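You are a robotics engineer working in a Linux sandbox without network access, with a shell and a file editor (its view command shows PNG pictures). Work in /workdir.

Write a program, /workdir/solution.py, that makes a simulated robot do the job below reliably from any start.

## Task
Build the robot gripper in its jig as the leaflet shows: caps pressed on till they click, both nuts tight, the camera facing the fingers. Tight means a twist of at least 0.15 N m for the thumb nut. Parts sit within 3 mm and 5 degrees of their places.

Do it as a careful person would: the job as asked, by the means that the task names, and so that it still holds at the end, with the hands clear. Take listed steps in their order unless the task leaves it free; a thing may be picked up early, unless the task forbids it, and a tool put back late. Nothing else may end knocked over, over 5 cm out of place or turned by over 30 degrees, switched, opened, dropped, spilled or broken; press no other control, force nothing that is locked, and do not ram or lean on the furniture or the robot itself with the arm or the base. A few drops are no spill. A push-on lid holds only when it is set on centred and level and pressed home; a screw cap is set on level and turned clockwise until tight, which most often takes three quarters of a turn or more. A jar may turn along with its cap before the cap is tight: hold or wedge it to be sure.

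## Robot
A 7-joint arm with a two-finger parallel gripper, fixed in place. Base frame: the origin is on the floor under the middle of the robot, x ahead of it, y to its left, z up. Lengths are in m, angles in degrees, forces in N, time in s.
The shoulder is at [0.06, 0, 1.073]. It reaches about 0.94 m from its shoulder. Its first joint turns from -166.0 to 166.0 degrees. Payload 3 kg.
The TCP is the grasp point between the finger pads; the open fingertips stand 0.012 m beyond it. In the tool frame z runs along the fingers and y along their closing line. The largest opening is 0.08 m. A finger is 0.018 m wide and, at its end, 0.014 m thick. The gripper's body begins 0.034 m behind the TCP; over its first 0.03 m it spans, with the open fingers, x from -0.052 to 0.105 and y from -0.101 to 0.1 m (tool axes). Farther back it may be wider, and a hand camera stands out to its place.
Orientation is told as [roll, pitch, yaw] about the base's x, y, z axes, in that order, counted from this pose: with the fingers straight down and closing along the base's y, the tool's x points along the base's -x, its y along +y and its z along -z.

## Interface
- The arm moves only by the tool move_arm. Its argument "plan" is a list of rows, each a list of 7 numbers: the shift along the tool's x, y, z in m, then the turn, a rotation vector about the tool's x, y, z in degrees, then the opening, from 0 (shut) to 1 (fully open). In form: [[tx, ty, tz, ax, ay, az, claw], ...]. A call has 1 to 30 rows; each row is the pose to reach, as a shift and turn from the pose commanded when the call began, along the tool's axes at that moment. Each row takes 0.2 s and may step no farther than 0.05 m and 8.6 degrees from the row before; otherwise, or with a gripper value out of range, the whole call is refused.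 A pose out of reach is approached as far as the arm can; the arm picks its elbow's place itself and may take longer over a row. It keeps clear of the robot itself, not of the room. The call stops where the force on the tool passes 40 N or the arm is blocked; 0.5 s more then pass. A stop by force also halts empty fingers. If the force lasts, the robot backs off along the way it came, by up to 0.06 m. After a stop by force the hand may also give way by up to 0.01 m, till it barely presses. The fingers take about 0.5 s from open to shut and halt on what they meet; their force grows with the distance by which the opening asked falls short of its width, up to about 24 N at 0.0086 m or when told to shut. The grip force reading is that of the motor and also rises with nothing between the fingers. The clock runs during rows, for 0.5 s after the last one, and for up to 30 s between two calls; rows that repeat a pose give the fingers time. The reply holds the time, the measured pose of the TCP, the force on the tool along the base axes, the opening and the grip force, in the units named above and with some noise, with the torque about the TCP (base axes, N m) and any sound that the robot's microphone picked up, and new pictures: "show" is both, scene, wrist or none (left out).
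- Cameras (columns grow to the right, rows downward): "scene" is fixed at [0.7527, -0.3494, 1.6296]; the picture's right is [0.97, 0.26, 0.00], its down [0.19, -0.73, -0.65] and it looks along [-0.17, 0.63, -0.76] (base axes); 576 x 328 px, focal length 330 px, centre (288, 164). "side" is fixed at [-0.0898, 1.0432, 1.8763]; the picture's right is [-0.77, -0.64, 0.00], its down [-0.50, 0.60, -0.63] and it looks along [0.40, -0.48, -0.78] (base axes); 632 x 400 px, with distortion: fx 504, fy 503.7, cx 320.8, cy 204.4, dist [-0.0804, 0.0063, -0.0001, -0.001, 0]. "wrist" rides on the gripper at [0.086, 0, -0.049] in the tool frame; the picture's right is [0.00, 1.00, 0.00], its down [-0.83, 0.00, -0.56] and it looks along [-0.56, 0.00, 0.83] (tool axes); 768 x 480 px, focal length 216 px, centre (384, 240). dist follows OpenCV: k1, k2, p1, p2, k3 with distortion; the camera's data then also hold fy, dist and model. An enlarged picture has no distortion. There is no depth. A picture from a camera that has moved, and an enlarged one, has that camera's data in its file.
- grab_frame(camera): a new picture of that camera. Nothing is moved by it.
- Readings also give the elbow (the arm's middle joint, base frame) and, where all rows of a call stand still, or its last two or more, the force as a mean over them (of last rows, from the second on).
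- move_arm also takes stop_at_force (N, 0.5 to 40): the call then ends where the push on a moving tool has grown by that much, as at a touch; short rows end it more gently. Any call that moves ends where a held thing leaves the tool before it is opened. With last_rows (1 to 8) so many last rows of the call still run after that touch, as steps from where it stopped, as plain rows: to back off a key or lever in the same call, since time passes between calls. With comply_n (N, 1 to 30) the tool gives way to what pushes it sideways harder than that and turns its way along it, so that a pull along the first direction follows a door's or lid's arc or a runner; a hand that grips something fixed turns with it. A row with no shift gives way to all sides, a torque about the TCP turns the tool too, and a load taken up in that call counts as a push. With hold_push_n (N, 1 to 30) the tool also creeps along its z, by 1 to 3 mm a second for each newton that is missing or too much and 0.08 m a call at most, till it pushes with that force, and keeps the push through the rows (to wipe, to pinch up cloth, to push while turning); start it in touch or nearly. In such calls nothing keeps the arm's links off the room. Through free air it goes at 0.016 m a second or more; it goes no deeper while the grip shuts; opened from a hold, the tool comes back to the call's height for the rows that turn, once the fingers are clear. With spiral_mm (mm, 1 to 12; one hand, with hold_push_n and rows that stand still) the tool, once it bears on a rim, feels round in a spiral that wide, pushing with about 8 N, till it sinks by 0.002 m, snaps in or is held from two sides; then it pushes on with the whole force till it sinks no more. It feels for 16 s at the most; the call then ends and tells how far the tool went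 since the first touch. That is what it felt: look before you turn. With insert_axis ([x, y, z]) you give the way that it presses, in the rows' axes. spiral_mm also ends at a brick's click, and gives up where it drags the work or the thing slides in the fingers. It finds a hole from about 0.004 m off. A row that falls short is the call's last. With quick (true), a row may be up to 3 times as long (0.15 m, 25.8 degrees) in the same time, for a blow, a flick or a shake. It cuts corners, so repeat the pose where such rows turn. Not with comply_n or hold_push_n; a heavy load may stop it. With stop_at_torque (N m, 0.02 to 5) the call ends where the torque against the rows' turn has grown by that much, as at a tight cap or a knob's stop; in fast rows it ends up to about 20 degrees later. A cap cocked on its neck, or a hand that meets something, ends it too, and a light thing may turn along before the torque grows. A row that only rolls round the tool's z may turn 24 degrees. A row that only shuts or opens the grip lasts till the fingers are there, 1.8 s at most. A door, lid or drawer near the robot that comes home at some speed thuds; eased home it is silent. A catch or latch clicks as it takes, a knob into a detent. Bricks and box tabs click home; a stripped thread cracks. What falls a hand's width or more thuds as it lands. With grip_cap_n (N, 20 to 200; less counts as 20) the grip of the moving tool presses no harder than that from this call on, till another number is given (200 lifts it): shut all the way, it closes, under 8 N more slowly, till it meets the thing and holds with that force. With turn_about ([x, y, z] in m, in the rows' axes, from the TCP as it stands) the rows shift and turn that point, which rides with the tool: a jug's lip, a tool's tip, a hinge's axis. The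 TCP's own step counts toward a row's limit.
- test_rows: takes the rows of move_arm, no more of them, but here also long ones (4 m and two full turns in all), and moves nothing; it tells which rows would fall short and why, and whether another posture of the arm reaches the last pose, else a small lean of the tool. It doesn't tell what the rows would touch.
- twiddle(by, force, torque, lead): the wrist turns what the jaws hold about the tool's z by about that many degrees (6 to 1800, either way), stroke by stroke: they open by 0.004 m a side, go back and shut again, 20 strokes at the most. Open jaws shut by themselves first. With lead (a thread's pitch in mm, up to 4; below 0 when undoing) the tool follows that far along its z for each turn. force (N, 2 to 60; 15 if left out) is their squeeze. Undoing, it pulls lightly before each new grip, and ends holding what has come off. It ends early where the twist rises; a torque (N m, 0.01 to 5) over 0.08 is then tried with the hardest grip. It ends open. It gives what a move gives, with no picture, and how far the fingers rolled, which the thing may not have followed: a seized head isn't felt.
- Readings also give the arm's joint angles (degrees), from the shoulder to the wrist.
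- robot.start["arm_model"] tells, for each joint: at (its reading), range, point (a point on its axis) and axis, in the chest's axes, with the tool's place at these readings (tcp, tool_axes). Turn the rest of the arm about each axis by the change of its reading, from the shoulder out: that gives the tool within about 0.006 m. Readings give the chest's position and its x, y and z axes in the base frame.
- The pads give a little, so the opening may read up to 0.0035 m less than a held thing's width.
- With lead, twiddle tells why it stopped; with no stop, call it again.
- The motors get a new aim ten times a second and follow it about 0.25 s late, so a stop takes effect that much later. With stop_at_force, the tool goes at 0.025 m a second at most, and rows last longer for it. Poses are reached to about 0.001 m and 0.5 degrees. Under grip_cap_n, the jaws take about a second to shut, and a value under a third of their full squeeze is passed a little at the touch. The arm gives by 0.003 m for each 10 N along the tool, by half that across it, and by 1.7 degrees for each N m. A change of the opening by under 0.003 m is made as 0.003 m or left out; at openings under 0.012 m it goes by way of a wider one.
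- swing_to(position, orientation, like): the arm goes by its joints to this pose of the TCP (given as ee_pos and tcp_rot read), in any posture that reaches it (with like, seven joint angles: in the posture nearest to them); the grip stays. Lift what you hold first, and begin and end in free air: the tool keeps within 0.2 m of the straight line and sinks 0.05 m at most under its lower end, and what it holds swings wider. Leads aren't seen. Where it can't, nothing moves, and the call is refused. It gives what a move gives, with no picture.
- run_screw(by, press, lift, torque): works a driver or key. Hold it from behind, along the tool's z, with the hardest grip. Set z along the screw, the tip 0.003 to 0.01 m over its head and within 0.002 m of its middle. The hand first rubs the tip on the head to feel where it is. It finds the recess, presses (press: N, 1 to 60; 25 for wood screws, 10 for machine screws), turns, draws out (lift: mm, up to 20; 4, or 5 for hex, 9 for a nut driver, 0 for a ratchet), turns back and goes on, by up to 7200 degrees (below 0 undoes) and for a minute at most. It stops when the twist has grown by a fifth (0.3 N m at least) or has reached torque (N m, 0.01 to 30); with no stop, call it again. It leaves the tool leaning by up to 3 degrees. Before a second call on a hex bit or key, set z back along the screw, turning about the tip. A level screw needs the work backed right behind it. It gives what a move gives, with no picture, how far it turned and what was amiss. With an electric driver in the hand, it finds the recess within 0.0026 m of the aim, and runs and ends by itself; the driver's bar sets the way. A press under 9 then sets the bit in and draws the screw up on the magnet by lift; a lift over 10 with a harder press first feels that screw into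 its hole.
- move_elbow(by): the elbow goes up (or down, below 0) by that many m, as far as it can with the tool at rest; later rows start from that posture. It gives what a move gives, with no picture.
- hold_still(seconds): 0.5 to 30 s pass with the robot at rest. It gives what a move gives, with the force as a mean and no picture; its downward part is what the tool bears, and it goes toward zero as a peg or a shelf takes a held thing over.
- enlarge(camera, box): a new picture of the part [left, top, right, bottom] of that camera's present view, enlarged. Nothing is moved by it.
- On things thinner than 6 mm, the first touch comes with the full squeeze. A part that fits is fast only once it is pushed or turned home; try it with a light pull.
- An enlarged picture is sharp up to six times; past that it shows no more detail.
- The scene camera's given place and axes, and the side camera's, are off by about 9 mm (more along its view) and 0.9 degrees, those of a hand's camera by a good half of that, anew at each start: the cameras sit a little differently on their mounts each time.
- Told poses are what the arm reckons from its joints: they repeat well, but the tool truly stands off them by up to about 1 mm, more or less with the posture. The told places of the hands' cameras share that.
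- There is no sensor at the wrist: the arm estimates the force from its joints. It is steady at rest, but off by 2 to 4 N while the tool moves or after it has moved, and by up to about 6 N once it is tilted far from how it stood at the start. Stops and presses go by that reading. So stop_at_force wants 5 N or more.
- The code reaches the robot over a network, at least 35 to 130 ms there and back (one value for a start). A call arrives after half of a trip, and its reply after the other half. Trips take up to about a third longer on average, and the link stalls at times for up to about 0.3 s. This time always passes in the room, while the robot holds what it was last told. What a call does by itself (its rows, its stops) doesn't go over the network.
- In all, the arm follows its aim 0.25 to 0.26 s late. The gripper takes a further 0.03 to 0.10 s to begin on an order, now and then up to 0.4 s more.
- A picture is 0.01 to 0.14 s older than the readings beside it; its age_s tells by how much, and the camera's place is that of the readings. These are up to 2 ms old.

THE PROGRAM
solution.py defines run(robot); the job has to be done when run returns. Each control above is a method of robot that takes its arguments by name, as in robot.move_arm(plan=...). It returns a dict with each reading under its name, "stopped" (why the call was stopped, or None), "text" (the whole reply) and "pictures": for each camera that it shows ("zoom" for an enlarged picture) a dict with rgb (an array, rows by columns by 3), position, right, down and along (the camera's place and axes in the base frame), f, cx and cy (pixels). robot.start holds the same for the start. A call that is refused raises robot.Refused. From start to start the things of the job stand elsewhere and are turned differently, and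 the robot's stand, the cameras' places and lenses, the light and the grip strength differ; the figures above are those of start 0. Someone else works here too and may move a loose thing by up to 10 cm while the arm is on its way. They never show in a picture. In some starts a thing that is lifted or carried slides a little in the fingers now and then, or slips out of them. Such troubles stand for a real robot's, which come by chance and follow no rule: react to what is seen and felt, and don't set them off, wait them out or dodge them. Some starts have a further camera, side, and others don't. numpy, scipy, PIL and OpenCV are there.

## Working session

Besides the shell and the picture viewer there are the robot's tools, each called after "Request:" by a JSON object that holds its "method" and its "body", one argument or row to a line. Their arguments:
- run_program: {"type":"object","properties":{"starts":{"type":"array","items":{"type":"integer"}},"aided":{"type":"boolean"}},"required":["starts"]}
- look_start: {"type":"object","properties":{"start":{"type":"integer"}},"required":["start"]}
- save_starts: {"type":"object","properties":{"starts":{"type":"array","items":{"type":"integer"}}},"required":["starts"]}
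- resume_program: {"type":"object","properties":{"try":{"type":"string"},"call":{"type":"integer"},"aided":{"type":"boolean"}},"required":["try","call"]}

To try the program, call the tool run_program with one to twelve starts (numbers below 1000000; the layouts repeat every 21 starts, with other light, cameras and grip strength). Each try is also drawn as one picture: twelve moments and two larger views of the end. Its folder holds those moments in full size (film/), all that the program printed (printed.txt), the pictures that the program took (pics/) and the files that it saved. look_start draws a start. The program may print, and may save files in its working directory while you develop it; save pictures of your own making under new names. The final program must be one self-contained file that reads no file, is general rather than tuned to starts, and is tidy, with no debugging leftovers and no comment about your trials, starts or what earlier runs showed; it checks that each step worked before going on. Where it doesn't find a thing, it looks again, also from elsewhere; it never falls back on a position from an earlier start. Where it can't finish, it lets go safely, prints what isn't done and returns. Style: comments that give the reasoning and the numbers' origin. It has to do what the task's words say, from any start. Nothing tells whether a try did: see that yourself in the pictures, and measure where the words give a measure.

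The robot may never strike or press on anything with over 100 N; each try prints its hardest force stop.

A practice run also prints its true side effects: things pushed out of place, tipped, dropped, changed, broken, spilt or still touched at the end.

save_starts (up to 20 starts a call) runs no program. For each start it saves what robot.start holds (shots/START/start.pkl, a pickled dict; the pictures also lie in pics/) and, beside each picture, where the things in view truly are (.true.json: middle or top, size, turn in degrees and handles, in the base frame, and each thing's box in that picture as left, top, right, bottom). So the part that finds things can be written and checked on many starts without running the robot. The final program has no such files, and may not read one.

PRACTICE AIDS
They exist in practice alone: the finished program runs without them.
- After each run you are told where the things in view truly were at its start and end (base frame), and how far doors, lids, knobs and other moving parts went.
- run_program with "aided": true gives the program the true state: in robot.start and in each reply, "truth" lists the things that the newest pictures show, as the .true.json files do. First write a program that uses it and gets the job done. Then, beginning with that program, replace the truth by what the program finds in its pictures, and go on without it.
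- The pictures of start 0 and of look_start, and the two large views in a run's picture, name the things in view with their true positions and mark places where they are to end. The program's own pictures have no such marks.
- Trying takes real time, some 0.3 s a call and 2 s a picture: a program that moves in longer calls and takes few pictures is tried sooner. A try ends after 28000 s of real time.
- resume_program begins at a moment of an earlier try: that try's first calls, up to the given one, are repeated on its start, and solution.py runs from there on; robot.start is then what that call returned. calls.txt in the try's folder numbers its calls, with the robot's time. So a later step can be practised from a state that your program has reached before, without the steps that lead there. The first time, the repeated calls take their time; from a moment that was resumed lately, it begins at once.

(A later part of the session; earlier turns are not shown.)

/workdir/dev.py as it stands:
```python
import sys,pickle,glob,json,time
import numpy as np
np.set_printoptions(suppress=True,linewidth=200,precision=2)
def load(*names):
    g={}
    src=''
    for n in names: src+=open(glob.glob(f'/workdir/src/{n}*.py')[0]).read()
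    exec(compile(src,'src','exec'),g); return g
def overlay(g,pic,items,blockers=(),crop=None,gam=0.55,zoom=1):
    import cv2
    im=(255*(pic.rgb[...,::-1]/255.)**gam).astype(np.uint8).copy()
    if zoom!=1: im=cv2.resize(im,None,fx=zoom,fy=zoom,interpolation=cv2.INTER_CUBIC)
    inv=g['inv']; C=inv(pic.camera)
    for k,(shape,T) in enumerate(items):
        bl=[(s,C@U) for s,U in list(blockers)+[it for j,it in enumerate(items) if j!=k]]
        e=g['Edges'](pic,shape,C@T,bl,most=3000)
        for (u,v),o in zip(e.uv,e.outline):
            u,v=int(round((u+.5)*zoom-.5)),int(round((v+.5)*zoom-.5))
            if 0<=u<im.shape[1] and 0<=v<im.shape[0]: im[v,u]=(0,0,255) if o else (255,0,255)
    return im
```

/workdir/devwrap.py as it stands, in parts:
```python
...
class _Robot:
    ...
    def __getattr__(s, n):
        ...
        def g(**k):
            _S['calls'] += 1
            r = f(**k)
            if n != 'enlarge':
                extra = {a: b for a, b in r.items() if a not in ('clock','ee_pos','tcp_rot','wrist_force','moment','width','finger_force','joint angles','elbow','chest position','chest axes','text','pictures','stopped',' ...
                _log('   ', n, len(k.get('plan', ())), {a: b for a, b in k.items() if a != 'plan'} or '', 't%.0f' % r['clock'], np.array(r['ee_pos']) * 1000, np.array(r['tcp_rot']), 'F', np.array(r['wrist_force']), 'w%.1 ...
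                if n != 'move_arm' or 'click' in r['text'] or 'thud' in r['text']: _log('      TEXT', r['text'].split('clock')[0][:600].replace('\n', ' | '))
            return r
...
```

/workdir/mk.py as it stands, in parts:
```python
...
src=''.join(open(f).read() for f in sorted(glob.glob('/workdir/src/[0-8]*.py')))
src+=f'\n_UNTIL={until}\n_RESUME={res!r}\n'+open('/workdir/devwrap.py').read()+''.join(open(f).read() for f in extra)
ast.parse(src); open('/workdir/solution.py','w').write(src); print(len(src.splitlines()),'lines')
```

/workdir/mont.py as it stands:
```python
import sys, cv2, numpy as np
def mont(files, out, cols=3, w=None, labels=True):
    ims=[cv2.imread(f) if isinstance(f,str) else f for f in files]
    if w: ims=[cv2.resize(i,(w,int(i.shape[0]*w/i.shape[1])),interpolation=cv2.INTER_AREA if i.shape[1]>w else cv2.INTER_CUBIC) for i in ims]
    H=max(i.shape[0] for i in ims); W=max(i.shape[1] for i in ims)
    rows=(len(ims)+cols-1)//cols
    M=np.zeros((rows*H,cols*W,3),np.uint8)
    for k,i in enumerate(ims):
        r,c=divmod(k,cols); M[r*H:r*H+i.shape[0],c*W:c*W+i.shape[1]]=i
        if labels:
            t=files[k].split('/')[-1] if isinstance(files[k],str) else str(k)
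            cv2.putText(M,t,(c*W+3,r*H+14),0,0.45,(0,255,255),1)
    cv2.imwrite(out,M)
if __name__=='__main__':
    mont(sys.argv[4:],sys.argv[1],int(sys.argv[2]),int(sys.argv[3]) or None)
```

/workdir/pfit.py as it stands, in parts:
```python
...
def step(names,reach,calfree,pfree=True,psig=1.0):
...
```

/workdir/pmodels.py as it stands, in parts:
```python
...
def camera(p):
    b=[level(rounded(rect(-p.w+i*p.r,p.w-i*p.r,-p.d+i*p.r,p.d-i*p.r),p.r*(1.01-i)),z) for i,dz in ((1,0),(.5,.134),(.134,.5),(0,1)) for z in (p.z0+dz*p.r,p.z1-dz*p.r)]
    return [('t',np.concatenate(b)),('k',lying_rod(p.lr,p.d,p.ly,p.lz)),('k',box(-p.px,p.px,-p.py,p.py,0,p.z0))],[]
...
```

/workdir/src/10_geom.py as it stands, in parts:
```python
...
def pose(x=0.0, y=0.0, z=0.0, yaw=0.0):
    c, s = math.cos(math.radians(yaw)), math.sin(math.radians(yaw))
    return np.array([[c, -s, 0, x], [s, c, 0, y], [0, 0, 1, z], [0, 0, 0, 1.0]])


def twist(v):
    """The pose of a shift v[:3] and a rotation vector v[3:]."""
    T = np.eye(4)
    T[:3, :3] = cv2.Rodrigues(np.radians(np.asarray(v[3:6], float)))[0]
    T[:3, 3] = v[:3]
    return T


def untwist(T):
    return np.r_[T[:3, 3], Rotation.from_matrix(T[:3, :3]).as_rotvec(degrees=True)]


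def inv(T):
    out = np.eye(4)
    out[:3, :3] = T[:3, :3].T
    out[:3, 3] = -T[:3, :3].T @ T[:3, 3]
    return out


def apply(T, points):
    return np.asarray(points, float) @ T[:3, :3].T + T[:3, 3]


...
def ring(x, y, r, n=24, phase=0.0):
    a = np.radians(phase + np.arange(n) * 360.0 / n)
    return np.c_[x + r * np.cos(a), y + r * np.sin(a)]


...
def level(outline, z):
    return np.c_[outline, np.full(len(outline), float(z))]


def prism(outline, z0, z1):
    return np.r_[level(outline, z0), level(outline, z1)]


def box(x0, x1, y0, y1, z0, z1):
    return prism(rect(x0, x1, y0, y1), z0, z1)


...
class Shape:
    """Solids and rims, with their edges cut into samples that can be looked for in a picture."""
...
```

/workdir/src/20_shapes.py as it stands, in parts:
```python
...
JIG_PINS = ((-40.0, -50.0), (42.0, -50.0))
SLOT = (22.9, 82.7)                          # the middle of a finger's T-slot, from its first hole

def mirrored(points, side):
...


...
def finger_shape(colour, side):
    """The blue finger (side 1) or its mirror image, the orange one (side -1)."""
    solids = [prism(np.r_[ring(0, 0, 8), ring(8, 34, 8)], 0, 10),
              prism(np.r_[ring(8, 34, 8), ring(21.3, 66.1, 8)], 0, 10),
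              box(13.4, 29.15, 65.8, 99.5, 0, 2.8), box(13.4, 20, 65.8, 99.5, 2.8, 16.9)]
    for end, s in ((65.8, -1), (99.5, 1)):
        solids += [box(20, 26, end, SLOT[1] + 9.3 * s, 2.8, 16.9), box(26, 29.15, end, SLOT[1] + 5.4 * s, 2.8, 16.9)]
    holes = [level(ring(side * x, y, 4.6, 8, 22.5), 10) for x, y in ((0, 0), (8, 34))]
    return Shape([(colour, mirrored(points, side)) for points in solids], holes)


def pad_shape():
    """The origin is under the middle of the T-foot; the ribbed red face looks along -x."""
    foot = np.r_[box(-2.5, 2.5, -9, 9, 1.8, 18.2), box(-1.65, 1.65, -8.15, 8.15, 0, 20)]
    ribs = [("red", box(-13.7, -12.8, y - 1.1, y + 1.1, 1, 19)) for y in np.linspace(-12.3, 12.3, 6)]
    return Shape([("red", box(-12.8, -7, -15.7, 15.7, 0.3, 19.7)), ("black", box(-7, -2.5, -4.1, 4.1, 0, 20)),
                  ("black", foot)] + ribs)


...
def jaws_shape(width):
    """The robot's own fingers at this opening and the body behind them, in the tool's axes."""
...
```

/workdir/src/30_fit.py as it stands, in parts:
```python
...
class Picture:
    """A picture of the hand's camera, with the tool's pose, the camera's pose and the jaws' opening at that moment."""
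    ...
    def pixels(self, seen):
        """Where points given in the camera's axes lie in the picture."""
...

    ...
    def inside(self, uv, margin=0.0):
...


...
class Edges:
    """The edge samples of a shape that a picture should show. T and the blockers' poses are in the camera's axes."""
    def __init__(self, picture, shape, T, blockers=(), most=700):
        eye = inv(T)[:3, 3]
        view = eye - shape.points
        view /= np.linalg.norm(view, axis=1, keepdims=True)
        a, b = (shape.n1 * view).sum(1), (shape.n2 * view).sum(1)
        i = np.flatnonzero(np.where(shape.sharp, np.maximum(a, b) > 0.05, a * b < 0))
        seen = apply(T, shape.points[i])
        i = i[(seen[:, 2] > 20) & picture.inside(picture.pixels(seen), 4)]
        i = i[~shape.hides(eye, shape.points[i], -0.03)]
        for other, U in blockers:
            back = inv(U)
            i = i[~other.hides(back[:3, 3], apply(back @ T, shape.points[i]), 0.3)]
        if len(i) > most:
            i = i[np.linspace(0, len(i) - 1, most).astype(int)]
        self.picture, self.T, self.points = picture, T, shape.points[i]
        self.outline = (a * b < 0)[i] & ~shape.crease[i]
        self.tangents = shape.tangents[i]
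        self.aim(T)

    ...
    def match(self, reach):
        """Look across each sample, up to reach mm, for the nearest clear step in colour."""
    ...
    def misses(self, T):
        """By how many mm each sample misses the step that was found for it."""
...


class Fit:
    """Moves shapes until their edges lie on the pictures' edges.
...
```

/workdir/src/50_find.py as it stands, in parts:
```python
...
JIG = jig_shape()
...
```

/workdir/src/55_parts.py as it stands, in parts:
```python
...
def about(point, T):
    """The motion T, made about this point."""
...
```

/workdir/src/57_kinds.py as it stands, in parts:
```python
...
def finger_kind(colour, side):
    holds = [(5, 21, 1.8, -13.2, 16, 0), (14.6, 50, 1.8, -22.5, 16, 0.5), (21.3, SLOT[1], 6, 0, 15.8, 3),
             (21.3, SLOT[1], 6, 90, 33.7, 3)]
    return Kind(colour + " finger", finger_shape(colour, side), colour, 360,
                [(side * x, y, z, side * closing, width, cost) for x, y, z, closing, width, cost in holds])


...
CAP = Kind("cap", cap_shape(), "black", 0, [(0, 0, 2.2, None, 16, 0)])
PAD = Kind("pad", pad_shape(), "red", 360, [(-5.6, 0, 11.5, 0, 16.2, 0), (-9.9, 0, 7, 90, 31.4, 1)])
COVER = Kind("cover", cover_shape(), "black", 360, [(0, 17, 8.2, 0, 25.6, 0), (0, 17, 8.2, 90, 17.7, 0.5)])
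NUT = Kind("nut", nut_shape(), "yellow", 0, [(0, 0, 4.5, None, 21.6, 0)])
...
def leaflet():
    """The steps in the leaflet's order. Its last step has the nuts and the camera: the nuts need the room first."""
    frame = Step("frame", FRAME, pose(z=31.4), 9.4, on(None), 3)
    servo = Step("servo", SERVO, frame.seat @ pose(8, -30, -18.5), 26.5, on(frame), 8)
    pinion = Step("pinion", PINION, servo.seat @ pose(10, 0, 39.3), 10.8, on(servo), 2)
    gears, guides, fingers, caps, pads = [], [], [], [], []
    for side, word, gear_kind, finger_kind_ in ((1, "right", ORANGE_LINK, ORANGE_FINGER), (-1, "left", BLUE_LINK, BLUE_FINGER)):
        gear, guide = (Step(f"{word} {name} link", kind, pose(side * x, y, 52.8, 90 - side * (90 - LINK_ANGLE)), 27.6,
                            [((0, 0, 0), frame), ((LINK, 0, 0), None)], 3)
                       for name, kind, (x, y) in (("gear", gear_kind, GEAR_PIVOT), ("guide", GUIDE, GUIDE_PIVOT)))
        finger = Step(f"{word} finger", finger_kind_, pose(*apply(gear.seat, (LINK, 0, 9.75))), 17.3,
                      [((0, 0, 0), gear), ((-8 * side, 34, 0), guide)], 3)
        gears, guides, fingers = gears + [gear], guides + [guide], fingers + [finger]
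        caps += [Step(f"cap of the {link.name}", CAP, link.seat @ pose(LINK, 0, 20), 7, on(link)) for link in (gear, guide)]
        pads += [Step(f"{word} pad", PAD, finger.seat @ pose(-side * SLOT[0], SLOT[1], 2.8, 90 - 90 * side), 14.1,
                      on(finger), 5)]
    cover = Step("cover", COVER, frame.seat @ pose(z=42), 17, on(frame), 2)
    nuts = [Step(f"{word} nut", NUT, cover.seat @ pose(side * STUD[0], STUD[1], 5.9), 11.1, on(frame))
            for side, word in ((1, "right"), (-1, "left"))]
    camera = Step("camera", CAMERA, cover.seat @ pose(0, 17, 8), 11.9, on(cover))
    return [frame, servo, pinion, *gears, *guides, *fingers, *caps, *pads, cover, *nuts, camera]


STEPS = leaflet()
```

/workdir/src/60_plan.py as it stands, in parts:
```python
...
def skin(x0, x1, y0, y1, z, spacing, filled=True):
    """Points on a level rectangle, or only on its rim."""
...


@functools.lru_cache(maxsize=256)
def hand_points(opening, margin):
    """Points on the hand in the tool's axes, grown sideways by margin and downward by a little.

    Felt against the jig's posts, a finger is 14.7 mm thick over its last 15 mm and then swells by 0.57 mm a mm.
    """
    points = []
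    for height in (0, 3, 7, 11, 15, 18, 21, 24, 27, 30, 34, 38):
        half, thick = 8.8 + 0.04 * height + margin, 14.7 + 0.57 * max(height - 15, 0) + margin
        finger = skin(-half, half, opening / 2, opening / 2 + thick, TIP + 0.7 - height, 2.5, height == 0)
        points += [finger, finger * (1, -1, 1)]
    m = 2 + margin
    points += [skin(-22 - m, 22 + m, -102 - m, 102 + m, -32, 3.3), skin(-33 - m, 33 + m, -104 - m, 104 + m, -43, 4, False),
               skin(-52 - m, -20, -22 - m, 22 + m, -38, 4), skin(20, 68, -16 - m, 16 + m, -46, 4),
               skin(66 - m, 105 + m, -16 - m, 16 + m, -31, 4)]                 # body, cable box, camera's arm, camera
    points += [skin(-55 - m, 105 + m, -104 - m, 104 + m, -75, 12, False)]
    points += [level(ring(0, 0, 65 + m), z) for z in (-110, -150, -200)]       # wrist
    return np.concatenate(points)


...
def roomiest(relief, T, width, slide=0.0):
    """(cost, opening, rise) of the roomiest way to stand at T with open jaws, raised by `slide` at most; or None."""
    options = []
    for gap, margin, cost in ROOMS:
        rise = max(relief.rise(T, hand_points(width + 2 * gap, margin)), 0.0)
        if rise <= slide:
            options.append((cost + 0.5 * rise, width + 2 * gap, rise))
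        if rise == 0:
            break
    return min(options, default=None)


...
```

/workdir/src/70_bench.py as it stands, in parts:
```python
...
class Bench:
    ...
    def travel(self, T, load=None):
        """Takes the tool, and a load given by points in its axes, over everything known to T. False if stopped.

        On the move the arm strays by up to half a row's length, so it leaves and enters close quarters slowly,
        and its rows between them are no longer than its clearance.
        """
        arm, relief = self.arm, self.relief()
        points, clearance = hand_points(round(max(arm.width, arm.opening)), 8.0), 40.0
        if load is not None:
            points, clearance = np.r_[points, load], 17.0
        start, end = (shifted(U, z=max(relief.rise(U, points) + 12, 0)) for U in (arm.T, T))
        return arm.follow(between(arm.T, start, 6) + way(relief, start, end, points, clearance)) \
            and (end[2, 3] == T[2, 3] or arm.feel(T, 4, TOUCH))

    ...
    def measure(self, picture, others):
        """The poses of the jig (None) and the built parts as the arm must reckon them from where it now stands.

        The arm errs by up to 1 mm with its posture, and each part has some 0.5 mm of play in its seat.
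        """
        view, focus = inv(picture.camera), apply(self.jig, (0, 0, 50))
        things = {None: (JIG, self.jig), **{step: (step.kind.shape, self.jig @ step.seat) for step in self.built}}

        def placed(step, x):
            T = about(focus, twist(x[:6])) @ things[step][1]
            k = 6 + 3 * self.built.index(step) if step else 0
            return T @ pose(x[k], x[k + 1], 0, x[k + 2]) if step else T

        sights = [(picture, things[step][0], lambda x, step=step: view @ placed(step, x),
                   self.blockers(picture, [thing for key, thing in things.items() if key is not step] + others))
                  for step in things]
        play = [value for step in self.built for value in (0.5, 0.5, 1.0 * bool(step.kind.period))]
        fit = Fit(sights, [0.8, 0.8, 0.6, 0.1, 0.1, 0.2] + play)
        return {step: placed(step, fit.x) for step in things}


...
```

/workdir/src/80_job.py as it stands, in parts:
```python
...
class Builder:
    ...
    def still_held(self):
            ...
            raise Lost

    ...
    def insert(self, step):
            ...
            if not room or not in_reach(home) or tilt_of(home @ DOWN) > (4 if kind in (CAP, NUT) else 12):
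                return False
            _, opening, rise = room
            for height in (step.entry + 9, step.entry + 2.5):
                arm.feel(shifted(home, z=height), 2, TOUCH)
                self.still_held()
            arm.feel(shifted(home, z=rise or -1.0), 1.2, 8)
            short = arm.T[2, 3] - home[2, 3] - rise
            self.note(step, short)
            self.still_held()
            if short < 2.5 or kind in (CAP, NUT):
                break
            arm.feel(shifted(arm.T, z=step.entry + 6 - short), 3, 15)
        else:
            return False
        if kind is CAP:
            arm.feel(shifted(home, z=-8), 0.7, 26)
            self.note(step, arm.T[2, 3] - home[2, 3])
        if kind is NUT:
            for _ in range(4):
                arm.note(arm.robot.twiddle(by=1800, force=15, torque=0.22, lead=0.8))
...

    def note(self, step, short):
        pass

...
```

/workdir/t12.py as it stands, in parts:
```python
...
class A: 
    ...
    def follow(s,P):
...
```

View /workdir/v/a.png

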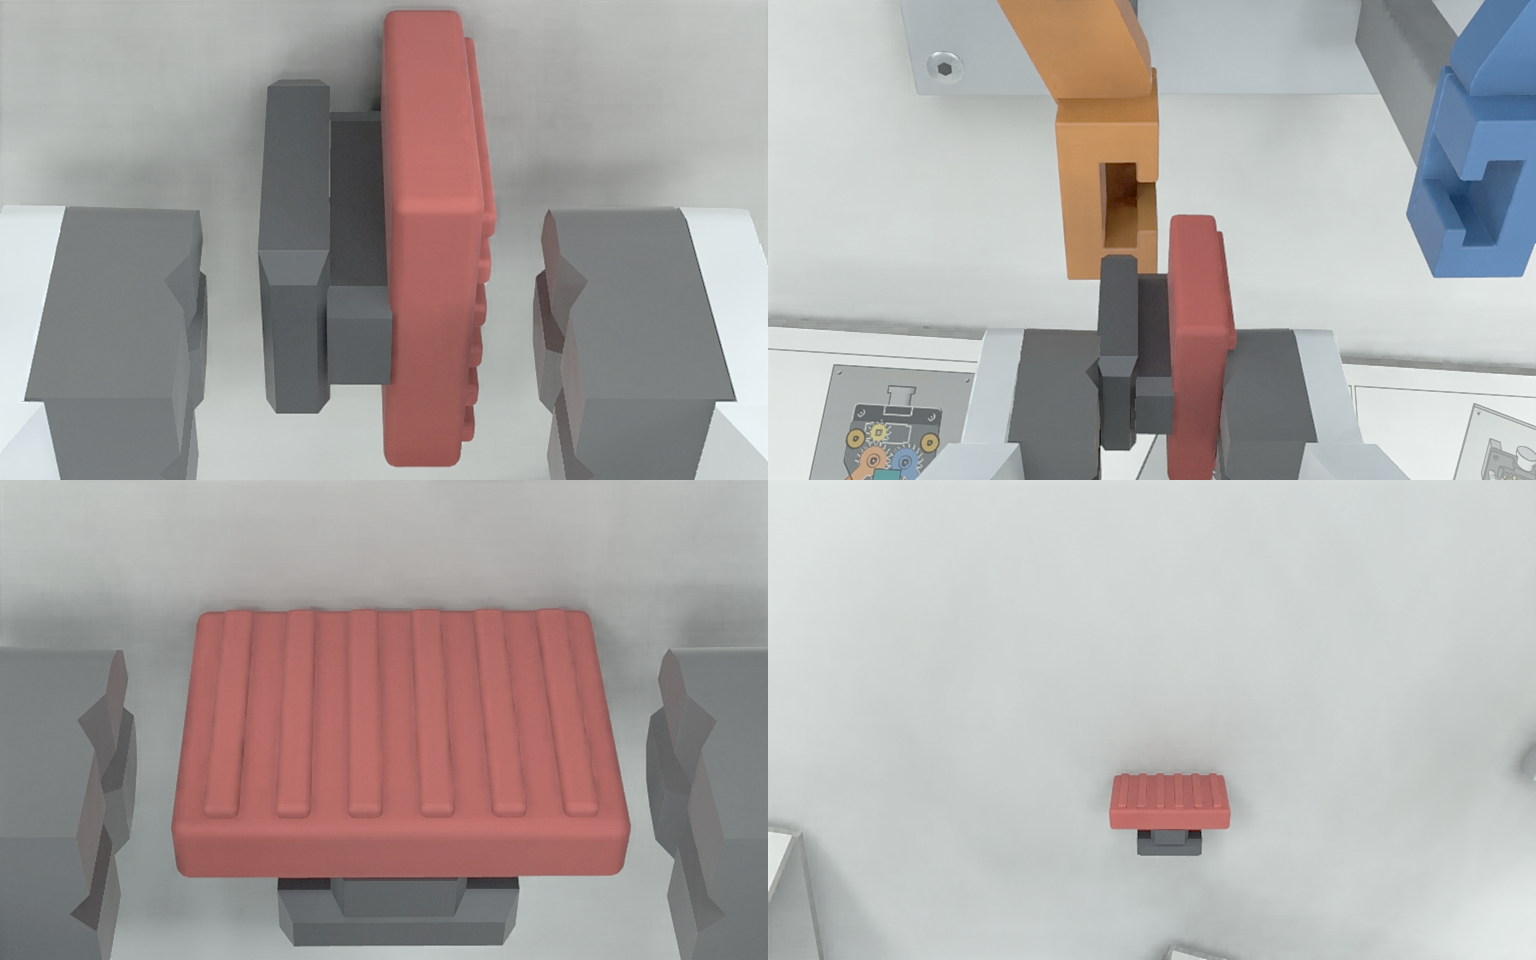

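```bash
cd /workdir; cat > rf.py <<'E'
"""refine parametric shapes on run pictures: each picture has its own pose."""
from dev import *
import cv2,re,os
from mont import mont
g=load('00','10','20','30','40','50','55','57','60','70'); globals().update({k:v for k,v in g.items() if not k.startswith('__')})
KINDS={s.kind.name:s.kind for s in STEPS}
class D(dict):
    __getattr__=dict.__getitem__
# keep the sample index in Edges
src=open('src/30_fit.py').read().replace('self.tangents = shape.tangents[i]','self.tangents = shape.tangents[i]; self.index = i')
exec(src,g); Edges=g['Edges']; Fit=g['Fit']; Picture=g['Picture']
def getpic(run,n):
    d,tool,mount,width,st=pickle.load(open(glob.glob(f'runs/{run}*/p{n:03d}.pkl')[0],'rb'))
    d=dict(d,rgb=cv2.imdecode(d['rgb'],1)); return Picture(d,tool,mount,width),st
def things(st,skip=None):
    out=[(JIG,st['jig'])]+[(STEPS[k].kind.shape,st['jig']@STEPS[k].seat) for k in st['built'] if k!=skip]
    return out
def observations(runs,name):
    obs=[]; kind=KINDS[name]
    for run in runs:
        for f in sorted(glob.glob(f'runs/{run}*/p[0-9]*.pkl')):
            n=int(re.findall(r'p(\d+)\.pkl',f)[0]); pic,st=getpic(run,n)
            if pic.f<500 or st['jig'] is None: continue
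            c=[(T,None,'loose') for s,k,T in st['loose'] if k==name]+[(st['jig']@STEPS[k].seat,k,'built') for k in st['built'] if STEPS[k].kind.name==name]
            if st['kind']==name: c.append((pic.tool@st['held'],None,'held'))
            for T,k,how in c:
                P=apply(inv(pic.camera)@T,kind.shape.corners)
                if P[:,2].min()<10 or pic.inside(pic.pixels(P)).mean()<.5 or pic.f/np.median(P[:,2])<4.5: continue
                v=inv(pic.camera); bl=things(st,k)+[(jaws_shape(round(pic.width)),pic.tool)]
                if st['kind'] and how!='held': bl.append((KINDS[st['kind']].shape,pic.tool@st['held']))
                bl=[(s,v@U) for s,U in bl]
                sp=[1.5,1.5,.6,.2,.2,3*bool(kind.period)] if how!='held' else [1,.4,1,1,2,2*bool(kind.period)]
                fit=Fit([(pic,kind.shape,lambda x:v@T@about(kind.middle,twist(x)),bl)],sp)
                if fit.support>.7 and fit.count>100: obs.append(D(run=run,n=n,pic=pic,T=T,x=fit.x,sp=np.maximum(sp,.01),bl=bl,how=how,mid=kind.middle))
    return obs
def corners(f,p):
    s,r=f(p); return np.concatenate([np.asarray(x,float) for _,x in s]+list(r))
def refine(f,p,obs,fix='',reaches=(1.0,.7,.5,.35,.35)):
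    p=D(p); keys=[k for k in p if k not in fix.split()]; K=len(keys)
    for reach in reaches:
        sh=Shape(*f(p)); dC=[(corners(f,D(p,**{k:p[k]+.01}))-sh.corners)/.01 for k in keys]; parts=[]
        for o in obs:
            pl=lambda x:inv(o.pic.camera)@o.T@about(o.mid,twist(x))
            T=pl(o.x); e=Edges(o.pic,sh,T,o.bl,1200); e.match(reach); r=e.misses(T)
            Jp=np.stack([(e.misses(pl(o.x+.01*np.eye(6)[k]))-r)/.01 for k in range(6)],1)
            P0=e.points; en=sh.ends[e.index]; t=sh.share[e.index][:,None]; Js=[]
            for d in dC:
                e.points=P0+.01*(d[en[:,0]]*(1-t)+d[en[:,1]]*t); Js.append((e.misses(T)-r)/.01)
            parts.append([o,Jp,np.stack(Js,1),r,e.weight,max(reach/3,.7/e.scale),np.zeros(6)])
        m=np.zeros(K)
        for _ in range(4):
            A=np.eye(K)*4.0; b=np.zeros(K); keep=[]
            for o,Jp,Js,r,w0,wd,mp in parts:
                w=.3*w0/wd**2/(1+((r+Jp@mp+Js@m)/wd)**2)**2
                H=np.linalg.inv(Jp.T@(w[:,None]*Jp)+np.diag(1/o.sp**2)); B=Jp.T@(w[:,None]*Js); c=Jp.T@(w*r)+o.x/o.sp**2
                A+=Js.T@(w[:,None]*Js)-B.T@H@B; b+=Js.T@(w*r)-B.T@H@c; keep.append((H,B,c))
            m=-np.linalg.solve(A,b)
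            for q,(H,B,c) in zip(parts,keep): q[6]=-H@(c+B@m)
        for k,d in zip(keys,m): p[k]+=d
        for q in parts: q[0]['x']=q[0].x+q[6]
    err=np.sqrt(np.diag(np.linalg.inv(A)))
    print(' '.join(f'{k}={p[k]:.2f}({e:.2f})' for k,e in zip(keys,err)), '| n',len(obs),'med',np.median(np.concatenate([np.abs(q[3][q[4]>0]) for q in parts])).round(3))
    for how in ('loose','held','built'):
        X=np.array([o.x for o in obs if o.how==how])
        if len(X): print(how,len(X),'mean',X.mean(0),'sd',X.std(0))
    return p
def show(f,p,obs,out='v/a.png',cols=2,w=None):
    sh=Shape(*f(p)); ims=[]
    for o in obs: ims.append(overlay(g,o.pic,[(sh,o.T@about(o.mid,twist(o.x)))],[(s,o.pic.camera@U) for s,U in o.bl]))
    mont(ims,out,cols,w)
E
cat > r1.py <<'E'
from rf import *
runs=['021_start0','021_start1','021_start4']
def pad(p):
    foot=np.r_[box(-p.t,p.t,-p.w,p.w,p.c,p.h-p.c),box(-p.t2,p.t2,-p.w2,p.w2,0,p.h)]
    ribs=[('red',box(p.rb,p.x0,y*p.pitch-p.rw,y*p.pitch+p.rw,p.r0,p.r1)) for y in np.linspace(-2.5,2.5,6)]
    return [('red',box(p.x0,p.x1,-p.l,p.l,p.z0,p.z1)),('black',box(p.x1,-p.t,-p.n,p.n,p.n0,p.n1)),('black',foot)]+ribs,[]
P=D(t=2.5,w=9,c=1.8,h=20,t2=1.65,w2=8.15,rb=-13.7,x0=-12.8,pitch=4.92,rw=1.1,r0=1,r1=19,x1=-7,l=15.7,z0=.3,z1=19.7,n=4.1,n0=.5,n1=19.5)
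obs=observations(runs,'pad'); P=refine(pad,P,obs)
show(pad,P,[o for o in obs if o.run==runs[2] and o.n in (306,309,338,342)][:4])
def finger(p):
    s=[('c',prism(np.r_[ring(0,0,p.w),ring(p.x1,p.y1,p.w)],0,p.h)),('c',prism(np.r_[ring(p.x1,p.y1,p.w),ring(p.x2,p.y2,p.w)],0,p.h)),
       ('c',box(p.a0,p.a3,p.b0,p.b1,0,p.fl)),('c',box(p.a0,p.a1,p.b0,p.b1,p.fl,p.top))]
    for q,b in ((-1,p.b0),(1,p.b1)):
        s+=[('c',box(p.a1,p.a2,b,p.m+q*p.sl,p.fl,p.top)),('c',box(p.a2,p.a3,b,p.m+q*p.nk,p.fl,p.top))]
    return s,[level(ring(0,0,p.hr,8,22.5),p.h),level(ring(p.x1,p.y1,p.hr2,8,22.5),p.h)]
def mir(p):
    s,r=finger(p); return [(c,mirrored(x,-1)) for c,x in s],[mirrored(x,-1)[::-1] for x in r]
F=D(w=8,x1=8,y1=34,x2=21.3,y2=66.1,h=10,a0=13.4,a1=20,a2=26,a3=29.15,b0=65.8,b1=99.5,m=82.7,sl=9.3,nk=5.4,fl=2.8,top=16.9,hr=4.6,hr2=4.6)
obs=observations(runs,'blue finger'); F1=refine(finger,F,obs,'x1 y1')
show(finger,F1,[o for o in obs if o.how=='loose'][:2]+[o for o in obs if o.run==runs[2] and o.n in (309,342)],'v/b.png')
obs=observations(runs,'orange finger'); refine(mir,F,obs,'x1 y1')
E
time python r1.py
```

```text
t=2.45(0.01) w=8.98(0.01) c=2.00(0.03) h=19.75(0.03) t2=1.59(0.01) w2=7.80(0.01) rb=-13.62(0.02) x0=-13.28(0.02) pitch=4.98(0.00) rw=1.05(0.00) r0=0.71(0.03) r1=18.68(0.03) x1=-6.87(0.02) l=15.70(0.01) z0=0.57(0.02) z1=19.39(0.03) n=4.05(0.01) n0=0.18(0.07) n1=19.79(0.03) | n 87 med 0.043
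loose 20 mean [ 0.02 -0.18  0.16  0.01 -0.08  0.1 ] sd [0.26 0.34 0.22 0.04 0.15 0.12]
held 67 mean [ 0.31 -0.    0.05 -0.06  0.25 -0.22] sd [0.2  0.1  0.21 0.2  0.9  0.24]
w=8.09(0.01) x2=21.32(0.04) y2=66.51(0.09) h=9.71(0.02) a0=13.44(0.03) a1=20.12(0.04) a2=25.90(0.04) a3=29.35(0.03) b0=66.33(0.06) b1=100.41(0.07) m=83.52(0.06) sl=9.24(0.02) nk=5.25(0.01) fl=2.98(0.03) top=16.65(0.02) hr=4.74(0.04) hr2=4.72(0.03) | n 51 med 0.034
loose 5 mean [-0.24 -1.2  -0.45  0.1   0.   -0.04] sd [0.37 1.05 0.42 0.06 0.03 0.07]
built 46 mean [-1.26  0.18  0.33  0.02  0.03  1.5 ] sd [0.52 0.39 0.14 0.02 0.02 1.04]
w=8.06(0.01) x2=21.37(0.09) y2=66.27(0.21) h=9.91(0.03) a0=13.68(0.05) a1=20.22(0.06) a2=26.14(0.07) a3=29.43(0.06) b0=66.38(0.10) b1=100.44(0.11) m=83.49(0.11) sl=9.31(0.03) nk=5.27(0.02) fl=2.92(0.08) top=16.84(0.04) hr=4.83(0.04) hr2=4.71(0.05) | n 29 med 0.036
loose 2 mean [ 0.12  0.33 -0.6   0.03 -0.15 -0.06] sd [0.11 0.03 0.38 0.06 0.02 0.04]
held 1 mean [ 0.    0.42 -0.01  0.35 -0.41 -0.38] sd [0. 0. 0. 0. 0. 0.]
built 26 mean [-0.6   0.65  0.24  0.01 -0.01  0.16] sd [0.75 0.38 0.21 0.03 0.03 0.47]
real	0m16.240s
user	0m15.320s
sys	0m1.193s
```

View /workdir/v/b.png

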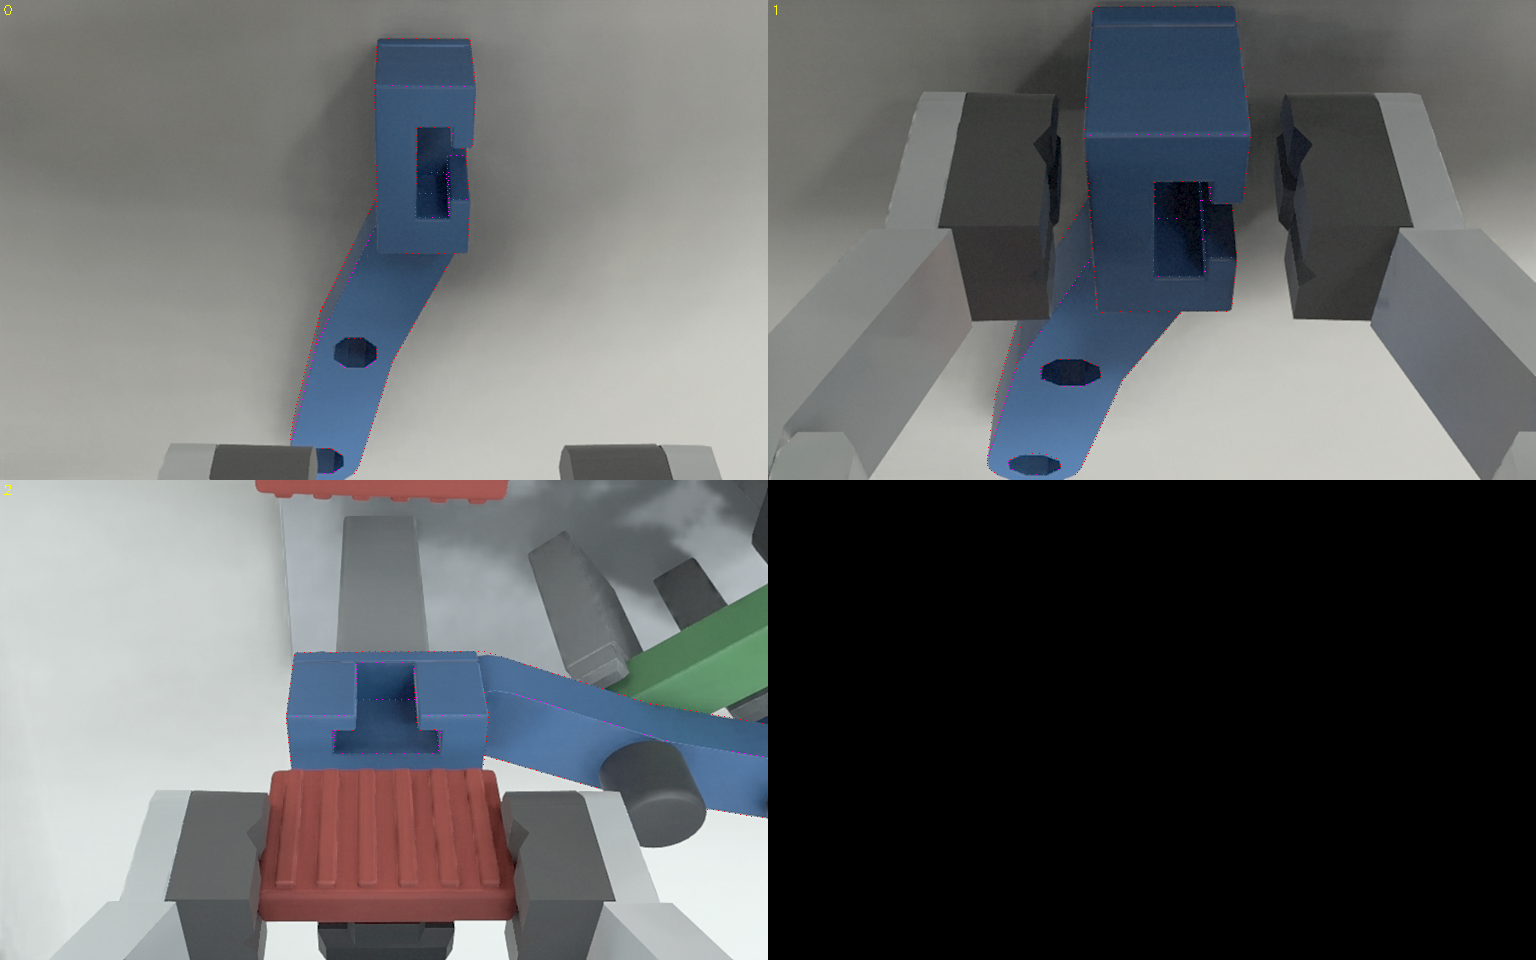

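```bash
cd /workdir; python - <<'E'
import re
def sub(f,a,b,n=1):
    s=open(f).read(); assert a in s,(f,a); open(f,'w').write(s.replace(a,b) if n==0 else s.replace(a,b,n))
f='src/20_shapes.py'
sub(f,'SLOT = (22.9, 82.7) ','SLOT = (23.1, 83.5) ')
sub(f,'''ring(21.3, 66.1, 8)], 0, 10),
              box(13.4, 29.15, 65.8, 99.5, 0, 2.8), box(13.4, 20, 65.8, 99.5, 2.8, 16.9)]
    for end, s in ((65.8, -1), (99.5, 1)):
        solids += [box(20, 26, end, SLOT[1] + 9.3 * s, 2.8, 16.9), box(26, 29.15, end, SLOT[1] + 5.4 * s, 2.8, 16.9)]
    holes = [level(ring(side * x, y, 4.6, 8, 22.5), 10)''','''ring(21.35, 66.4, 8)], 0, 10),
              box(13.55, 29.4, 66.4, 100.4, 0, 3), box(13.55, 20.15, 66.4, 100.4, 3, 16.9)]
    for end, s in ((66.4, -1), (100.4, 1)):
        solids += [box(20.15, 26, end, SLOT[1] + 9.3 * s, 3, 16.9), box(26, 29.4, end, SLOT[1] + 5.3 * s, 3, 16.9)]
    holes = [level(ring(side * x, y, 4.7, 8, 22.5), 10)''')
sub(f,'''    foot = np.r_[box(-2.5, 2.5, -9, 9, 1.8, 18.2), box(-1.65, 1.65, -8.15, 8.15, 0, 20)]
    ribs = [("red", box(-13.7, -12.8, y - 1.1, y + 1.1, 1, 19)) for y in np.linspace(-12.3, 12.3, 6)]
    return Shape([("red", box(-12.8, -7, -15.7, 15.7, 0.3, 19.7)), ("black", box(-7, -2.5, -4.1, 4.1, 0, 20)),''',
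'''    foot = np.r_[box(-2.45, 2.45, -9, 9, 2, 18), box(-1.6, 1.6, -7.8, 7.8, 0, 20)]
    ribs = [("red", box(-13.65, -13.2, y - 1.05, y + 1.05, 1, 19)) for y in np.linspace(-12.5, 12.5, 6)]
    return Shape([("red", box(-13.2, -6.9, -15.7, 15.7, 0.5, 19.5)), ("black", box(-6.9, -2.45, -4.05, 4.05, 0, 20)),''')
f='src/57_kinds.py'
sub(f,'''(21.3, SLOT[1], 6, 0, 15.8, 3),
             (21.3, SLOT[1], 6, 90, 33.7, 3)]''','''(21.5, SLOT[1], 6, 0, 15.8, 3),
             (21.5, SLOT[1], 6, 90, 34, 3)]''')
sub(f,'[(-5.6, 0, 11.5, 0, 16.2, 0), (-9.9, 0, 7, 90, 31.4, 1)]','[(-5.6, 0, 11.5, 0, 16.2, 0), (-10, 0, 11.5, 90, 31.4, 1)]')
sub(f,'SLOT[1], 2.8, 90 - 90 * side), 14.1,','SLOT[1], 3.2, 90 - 90 * side), 13.9,')
sub(f,'pose(8, -30, -18.5)','pose(8, -30, -18.2)'); sub(f,'pose(10, 0, 39.3), 10.8','pose(10, 0, 40.3), 9.8')
f='src/60_plan.py'
sub(f,'''def hand_points(opening, margin):
    """Points on the hand in the tool's axes, grown sideways by margin and downward by a little.
''','''def hand_points(narrowest, widest, margin):
    """Points of what the hand sweeps between two openings, in the tool's axes, grown sideways by margin.
''')
sub(f,'skin(-half, half, opening / 2, opening / 2 + thick,','skin(-half, half, narrowest / 2, widest / 2 + thick,')
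sub(f,'hand_points(width + 2 * gap, margin)','hand_points(width + 2.4, width + 2 * gap, margin)')
f='src/70_bench.py'
sub(f,'hand_points(round(max(arm.width, arm.opening)), 8.0)','hand_points(round(arm.width), round(max(arm.width, arm.opening)), 8.0)')
sub(f,'(0.5, 0.5, 1.0 * bool(step.kind.period))]','(0.7, 0.7, 1.5 * bool(step.kind.period))]')
sub(f,'[0.8, 0.8, 0.6, 0.1, 0.1, 0.2] + play)','[0.8, 0.8, 0.6, 0.1, 0.1, 0.2] + play, (3.5, 2.5, 1.8, 1.2, 0.7, 0.45))')
f='src/80_job.py'
sub(f,'''            self.note(step, short)
            self.still_held()
            if short < 2.5 or kind in (CAP, NUT):
                break
''','''            self.note(step, untwist(inv(seat) @ arm.T @ self.held), untwist(inv(planned) @ seat))
            self.still_held()
            if short >= 2.5 and kind not in (CAP, NUT):
                arm.follow([arm.T] * 3, hold_push_n=8, spiral_mm=3)
                self.note(step, untwist(inv(seat) @ arm.T @ self.held), 'spiral')
                short = arm.T[2, 3] - home[2, 3] - rise
            if short < 2.5 or kind in (CAP, NUT):
                break
''')
sub(f,'def note(self, step, short):','def note(self, *a):')
sub('devwrap.py',"if n != 'move_arm' or 'click'","if n != 'move_arm' or 'spiral_mm' in k or 'click'")
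sub('devwrap.py',"r['text'].split('clock')[0][:600]","r['text'][:900]")
E
python mk.py 99 021_start4 322; grep -c . runs/021_start4/calls.txt
```

```text
1578 lines
674
```

Request:
{"method": "resume_program", "body": {
  "try": "021_start4",
  "call": 322
}}

```text
start 4: the program ran to its end; ended at 878 s after 73 calls; force stops 0; side effects: none; picture: runs/022_start4/film.png
truly, at the start (base frame, m): gripper frame middle [0.269, 0.575, 0.764], turned -167.0 degrees; servo middle [0.038, 0.758, 0.76], turned -79.0 degrees; pinion middle [0.399, 0.666, 0.744], turned 48.0 degrees; gear link middle [-0.03, 0.665, 0.748], turned 68.0 degrees; guide link middle [0.038, 0.574, 0.748], turned 162.0 degrees; finger middle [0.283, 0.796, 0.743], turned 168.0 degrees; finger pad middle [0.69, 0.413, 0.745], turned 20.0 degrees; gear link middle [0.289, 0.309, 0.748], turned -68.0 degrees; guide link middle [0.602, 0.355, 0.748], turned -13.0 degrees; finger middle [0.782, 0.164, 0.743], turned 73.0 degrees; finger pad middle [0.355, 0.246, 0.745], turned 58.0 degrees; cover middle [0.495, 0.22, 0.745], turned -180.0 degrees; wrist camera middle [0.097, 0.623, 0.753], turned 152.0 degrees; pin cap middle [0.689, 0.193, 0.741], turned 10.0 degrees; pin cap middle [0.785, 0.307, 0.741], turned 174.0 degrees; pin cap middle [0.486, 0.367, 0.741], turned -46.0 degrees
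truly, at the end (base frame, m): gripper frame middle [0.394, 0.408, 0.796], turned -45.0 degrees; servo middle [0.391, 0.394, 0.774], turned -45.0 degrees; pinion middle [0.398, 0.387, 0.798], turned -46.0 degrees; gear link middle [0.396, 0.454, 0.802], turned 85.0 degrees; guide link middle [0.426, 0.479, 0.802], turned 86.0 degrees; finger middle [0.438, 0.514, 0.807], turned -44.0 degrees; finger pad middle [0.476, 0.528, 0.812], turned 136.0 degrees; gear link middle [0.44, 0.41, 0.802], turned 5.0 degrees; guide link middle [0.465, 0.44, 0.802], turned 5.0 degrees; finger middle [0.5, 0.452, 0.807], turned -46.0 degrees; finger pad middle [0.514, 0.491, 0.812], turned -46.0 degrees; cover middle [0.408, 0.422, 0.819], turned -46.0 degrees; wrist camera middle [0.097, 0.623, 0.753], turned 152.0 degrees; pin cap middle [0.492, 0.442, 0.815], turned 35.0 degrees; pin cap middle [0.398, 0.488, 0.815], turned -151.0 degrees; pin cap middle [0.474, 0.413, 0.815], turned -23.0 degrees
Traceback (most recent call last):
  File "solution.py", line 1576, in run
    try: _run(_Robot(robot))
         ~~~~^^^^^^^^^^^^^^^
  File "solution.py", line 1458, in run
    Builder(robot).build()
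    ~~~~~~~~~~~~~~~~~~~~^^
  File "solution.py", line 1245, in build
    self.do(step)
    ~~~~~~~^^^^^^
  File "solution.py", line 1571, in do3
    return do2(step)
  File "solution.py", line 1567, in <lambda>
    do = s.do; s.do = lambda step: None if step in s.bench.built else do(step)
                                                                      ~~^^^^^^
  File "solution.py", line 1522, in g
    h0 = getattr(s, 'held', None); r = f(s, *a, **k)
                                       ~^^^^^^^^^^^^
  File "solution.py", line 1256, in do
    if self.grasp.seat is not None and self.insert(step):
                                       ~~~~~~~~~~~^^^^^^
  File "solution.py", line 1522, in g
    h0 = getattr(s, 'held', None); r = f(s, *a, **k)
                                       ~^^^^^^^^^^^^
  File "solution.py", line 1435, in insert
    arm.follow(between(arm.T, shifted(home, z=50), 10) + [shifted(home, z=50)])
    ~~~~~~~~~~^^^^^^^^^^^^^^^^^^^^^^^^^^^^^^^^^^^^^^^^^^^^^^^^^^^^^^^^^^^^^^^^^
  File "solution.py", line 553, in follow
    self.note(self.robot.move_arm(plan=self.rows(poses[first:first + 22]), **options))
              ~~~~~~~~~~~~~~~~~~~^^^^^^^^^^^^^^^^^^^^^^^^^^^^^^^^^^^^^^^^^^^^^^^^^^^^
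  File "solution.py", line 1478, in g
    r = f(**k)
Refused: row 1 steps farther than a row can; nothing moved

built 16 calls 395 real 958 s cpu 8
```

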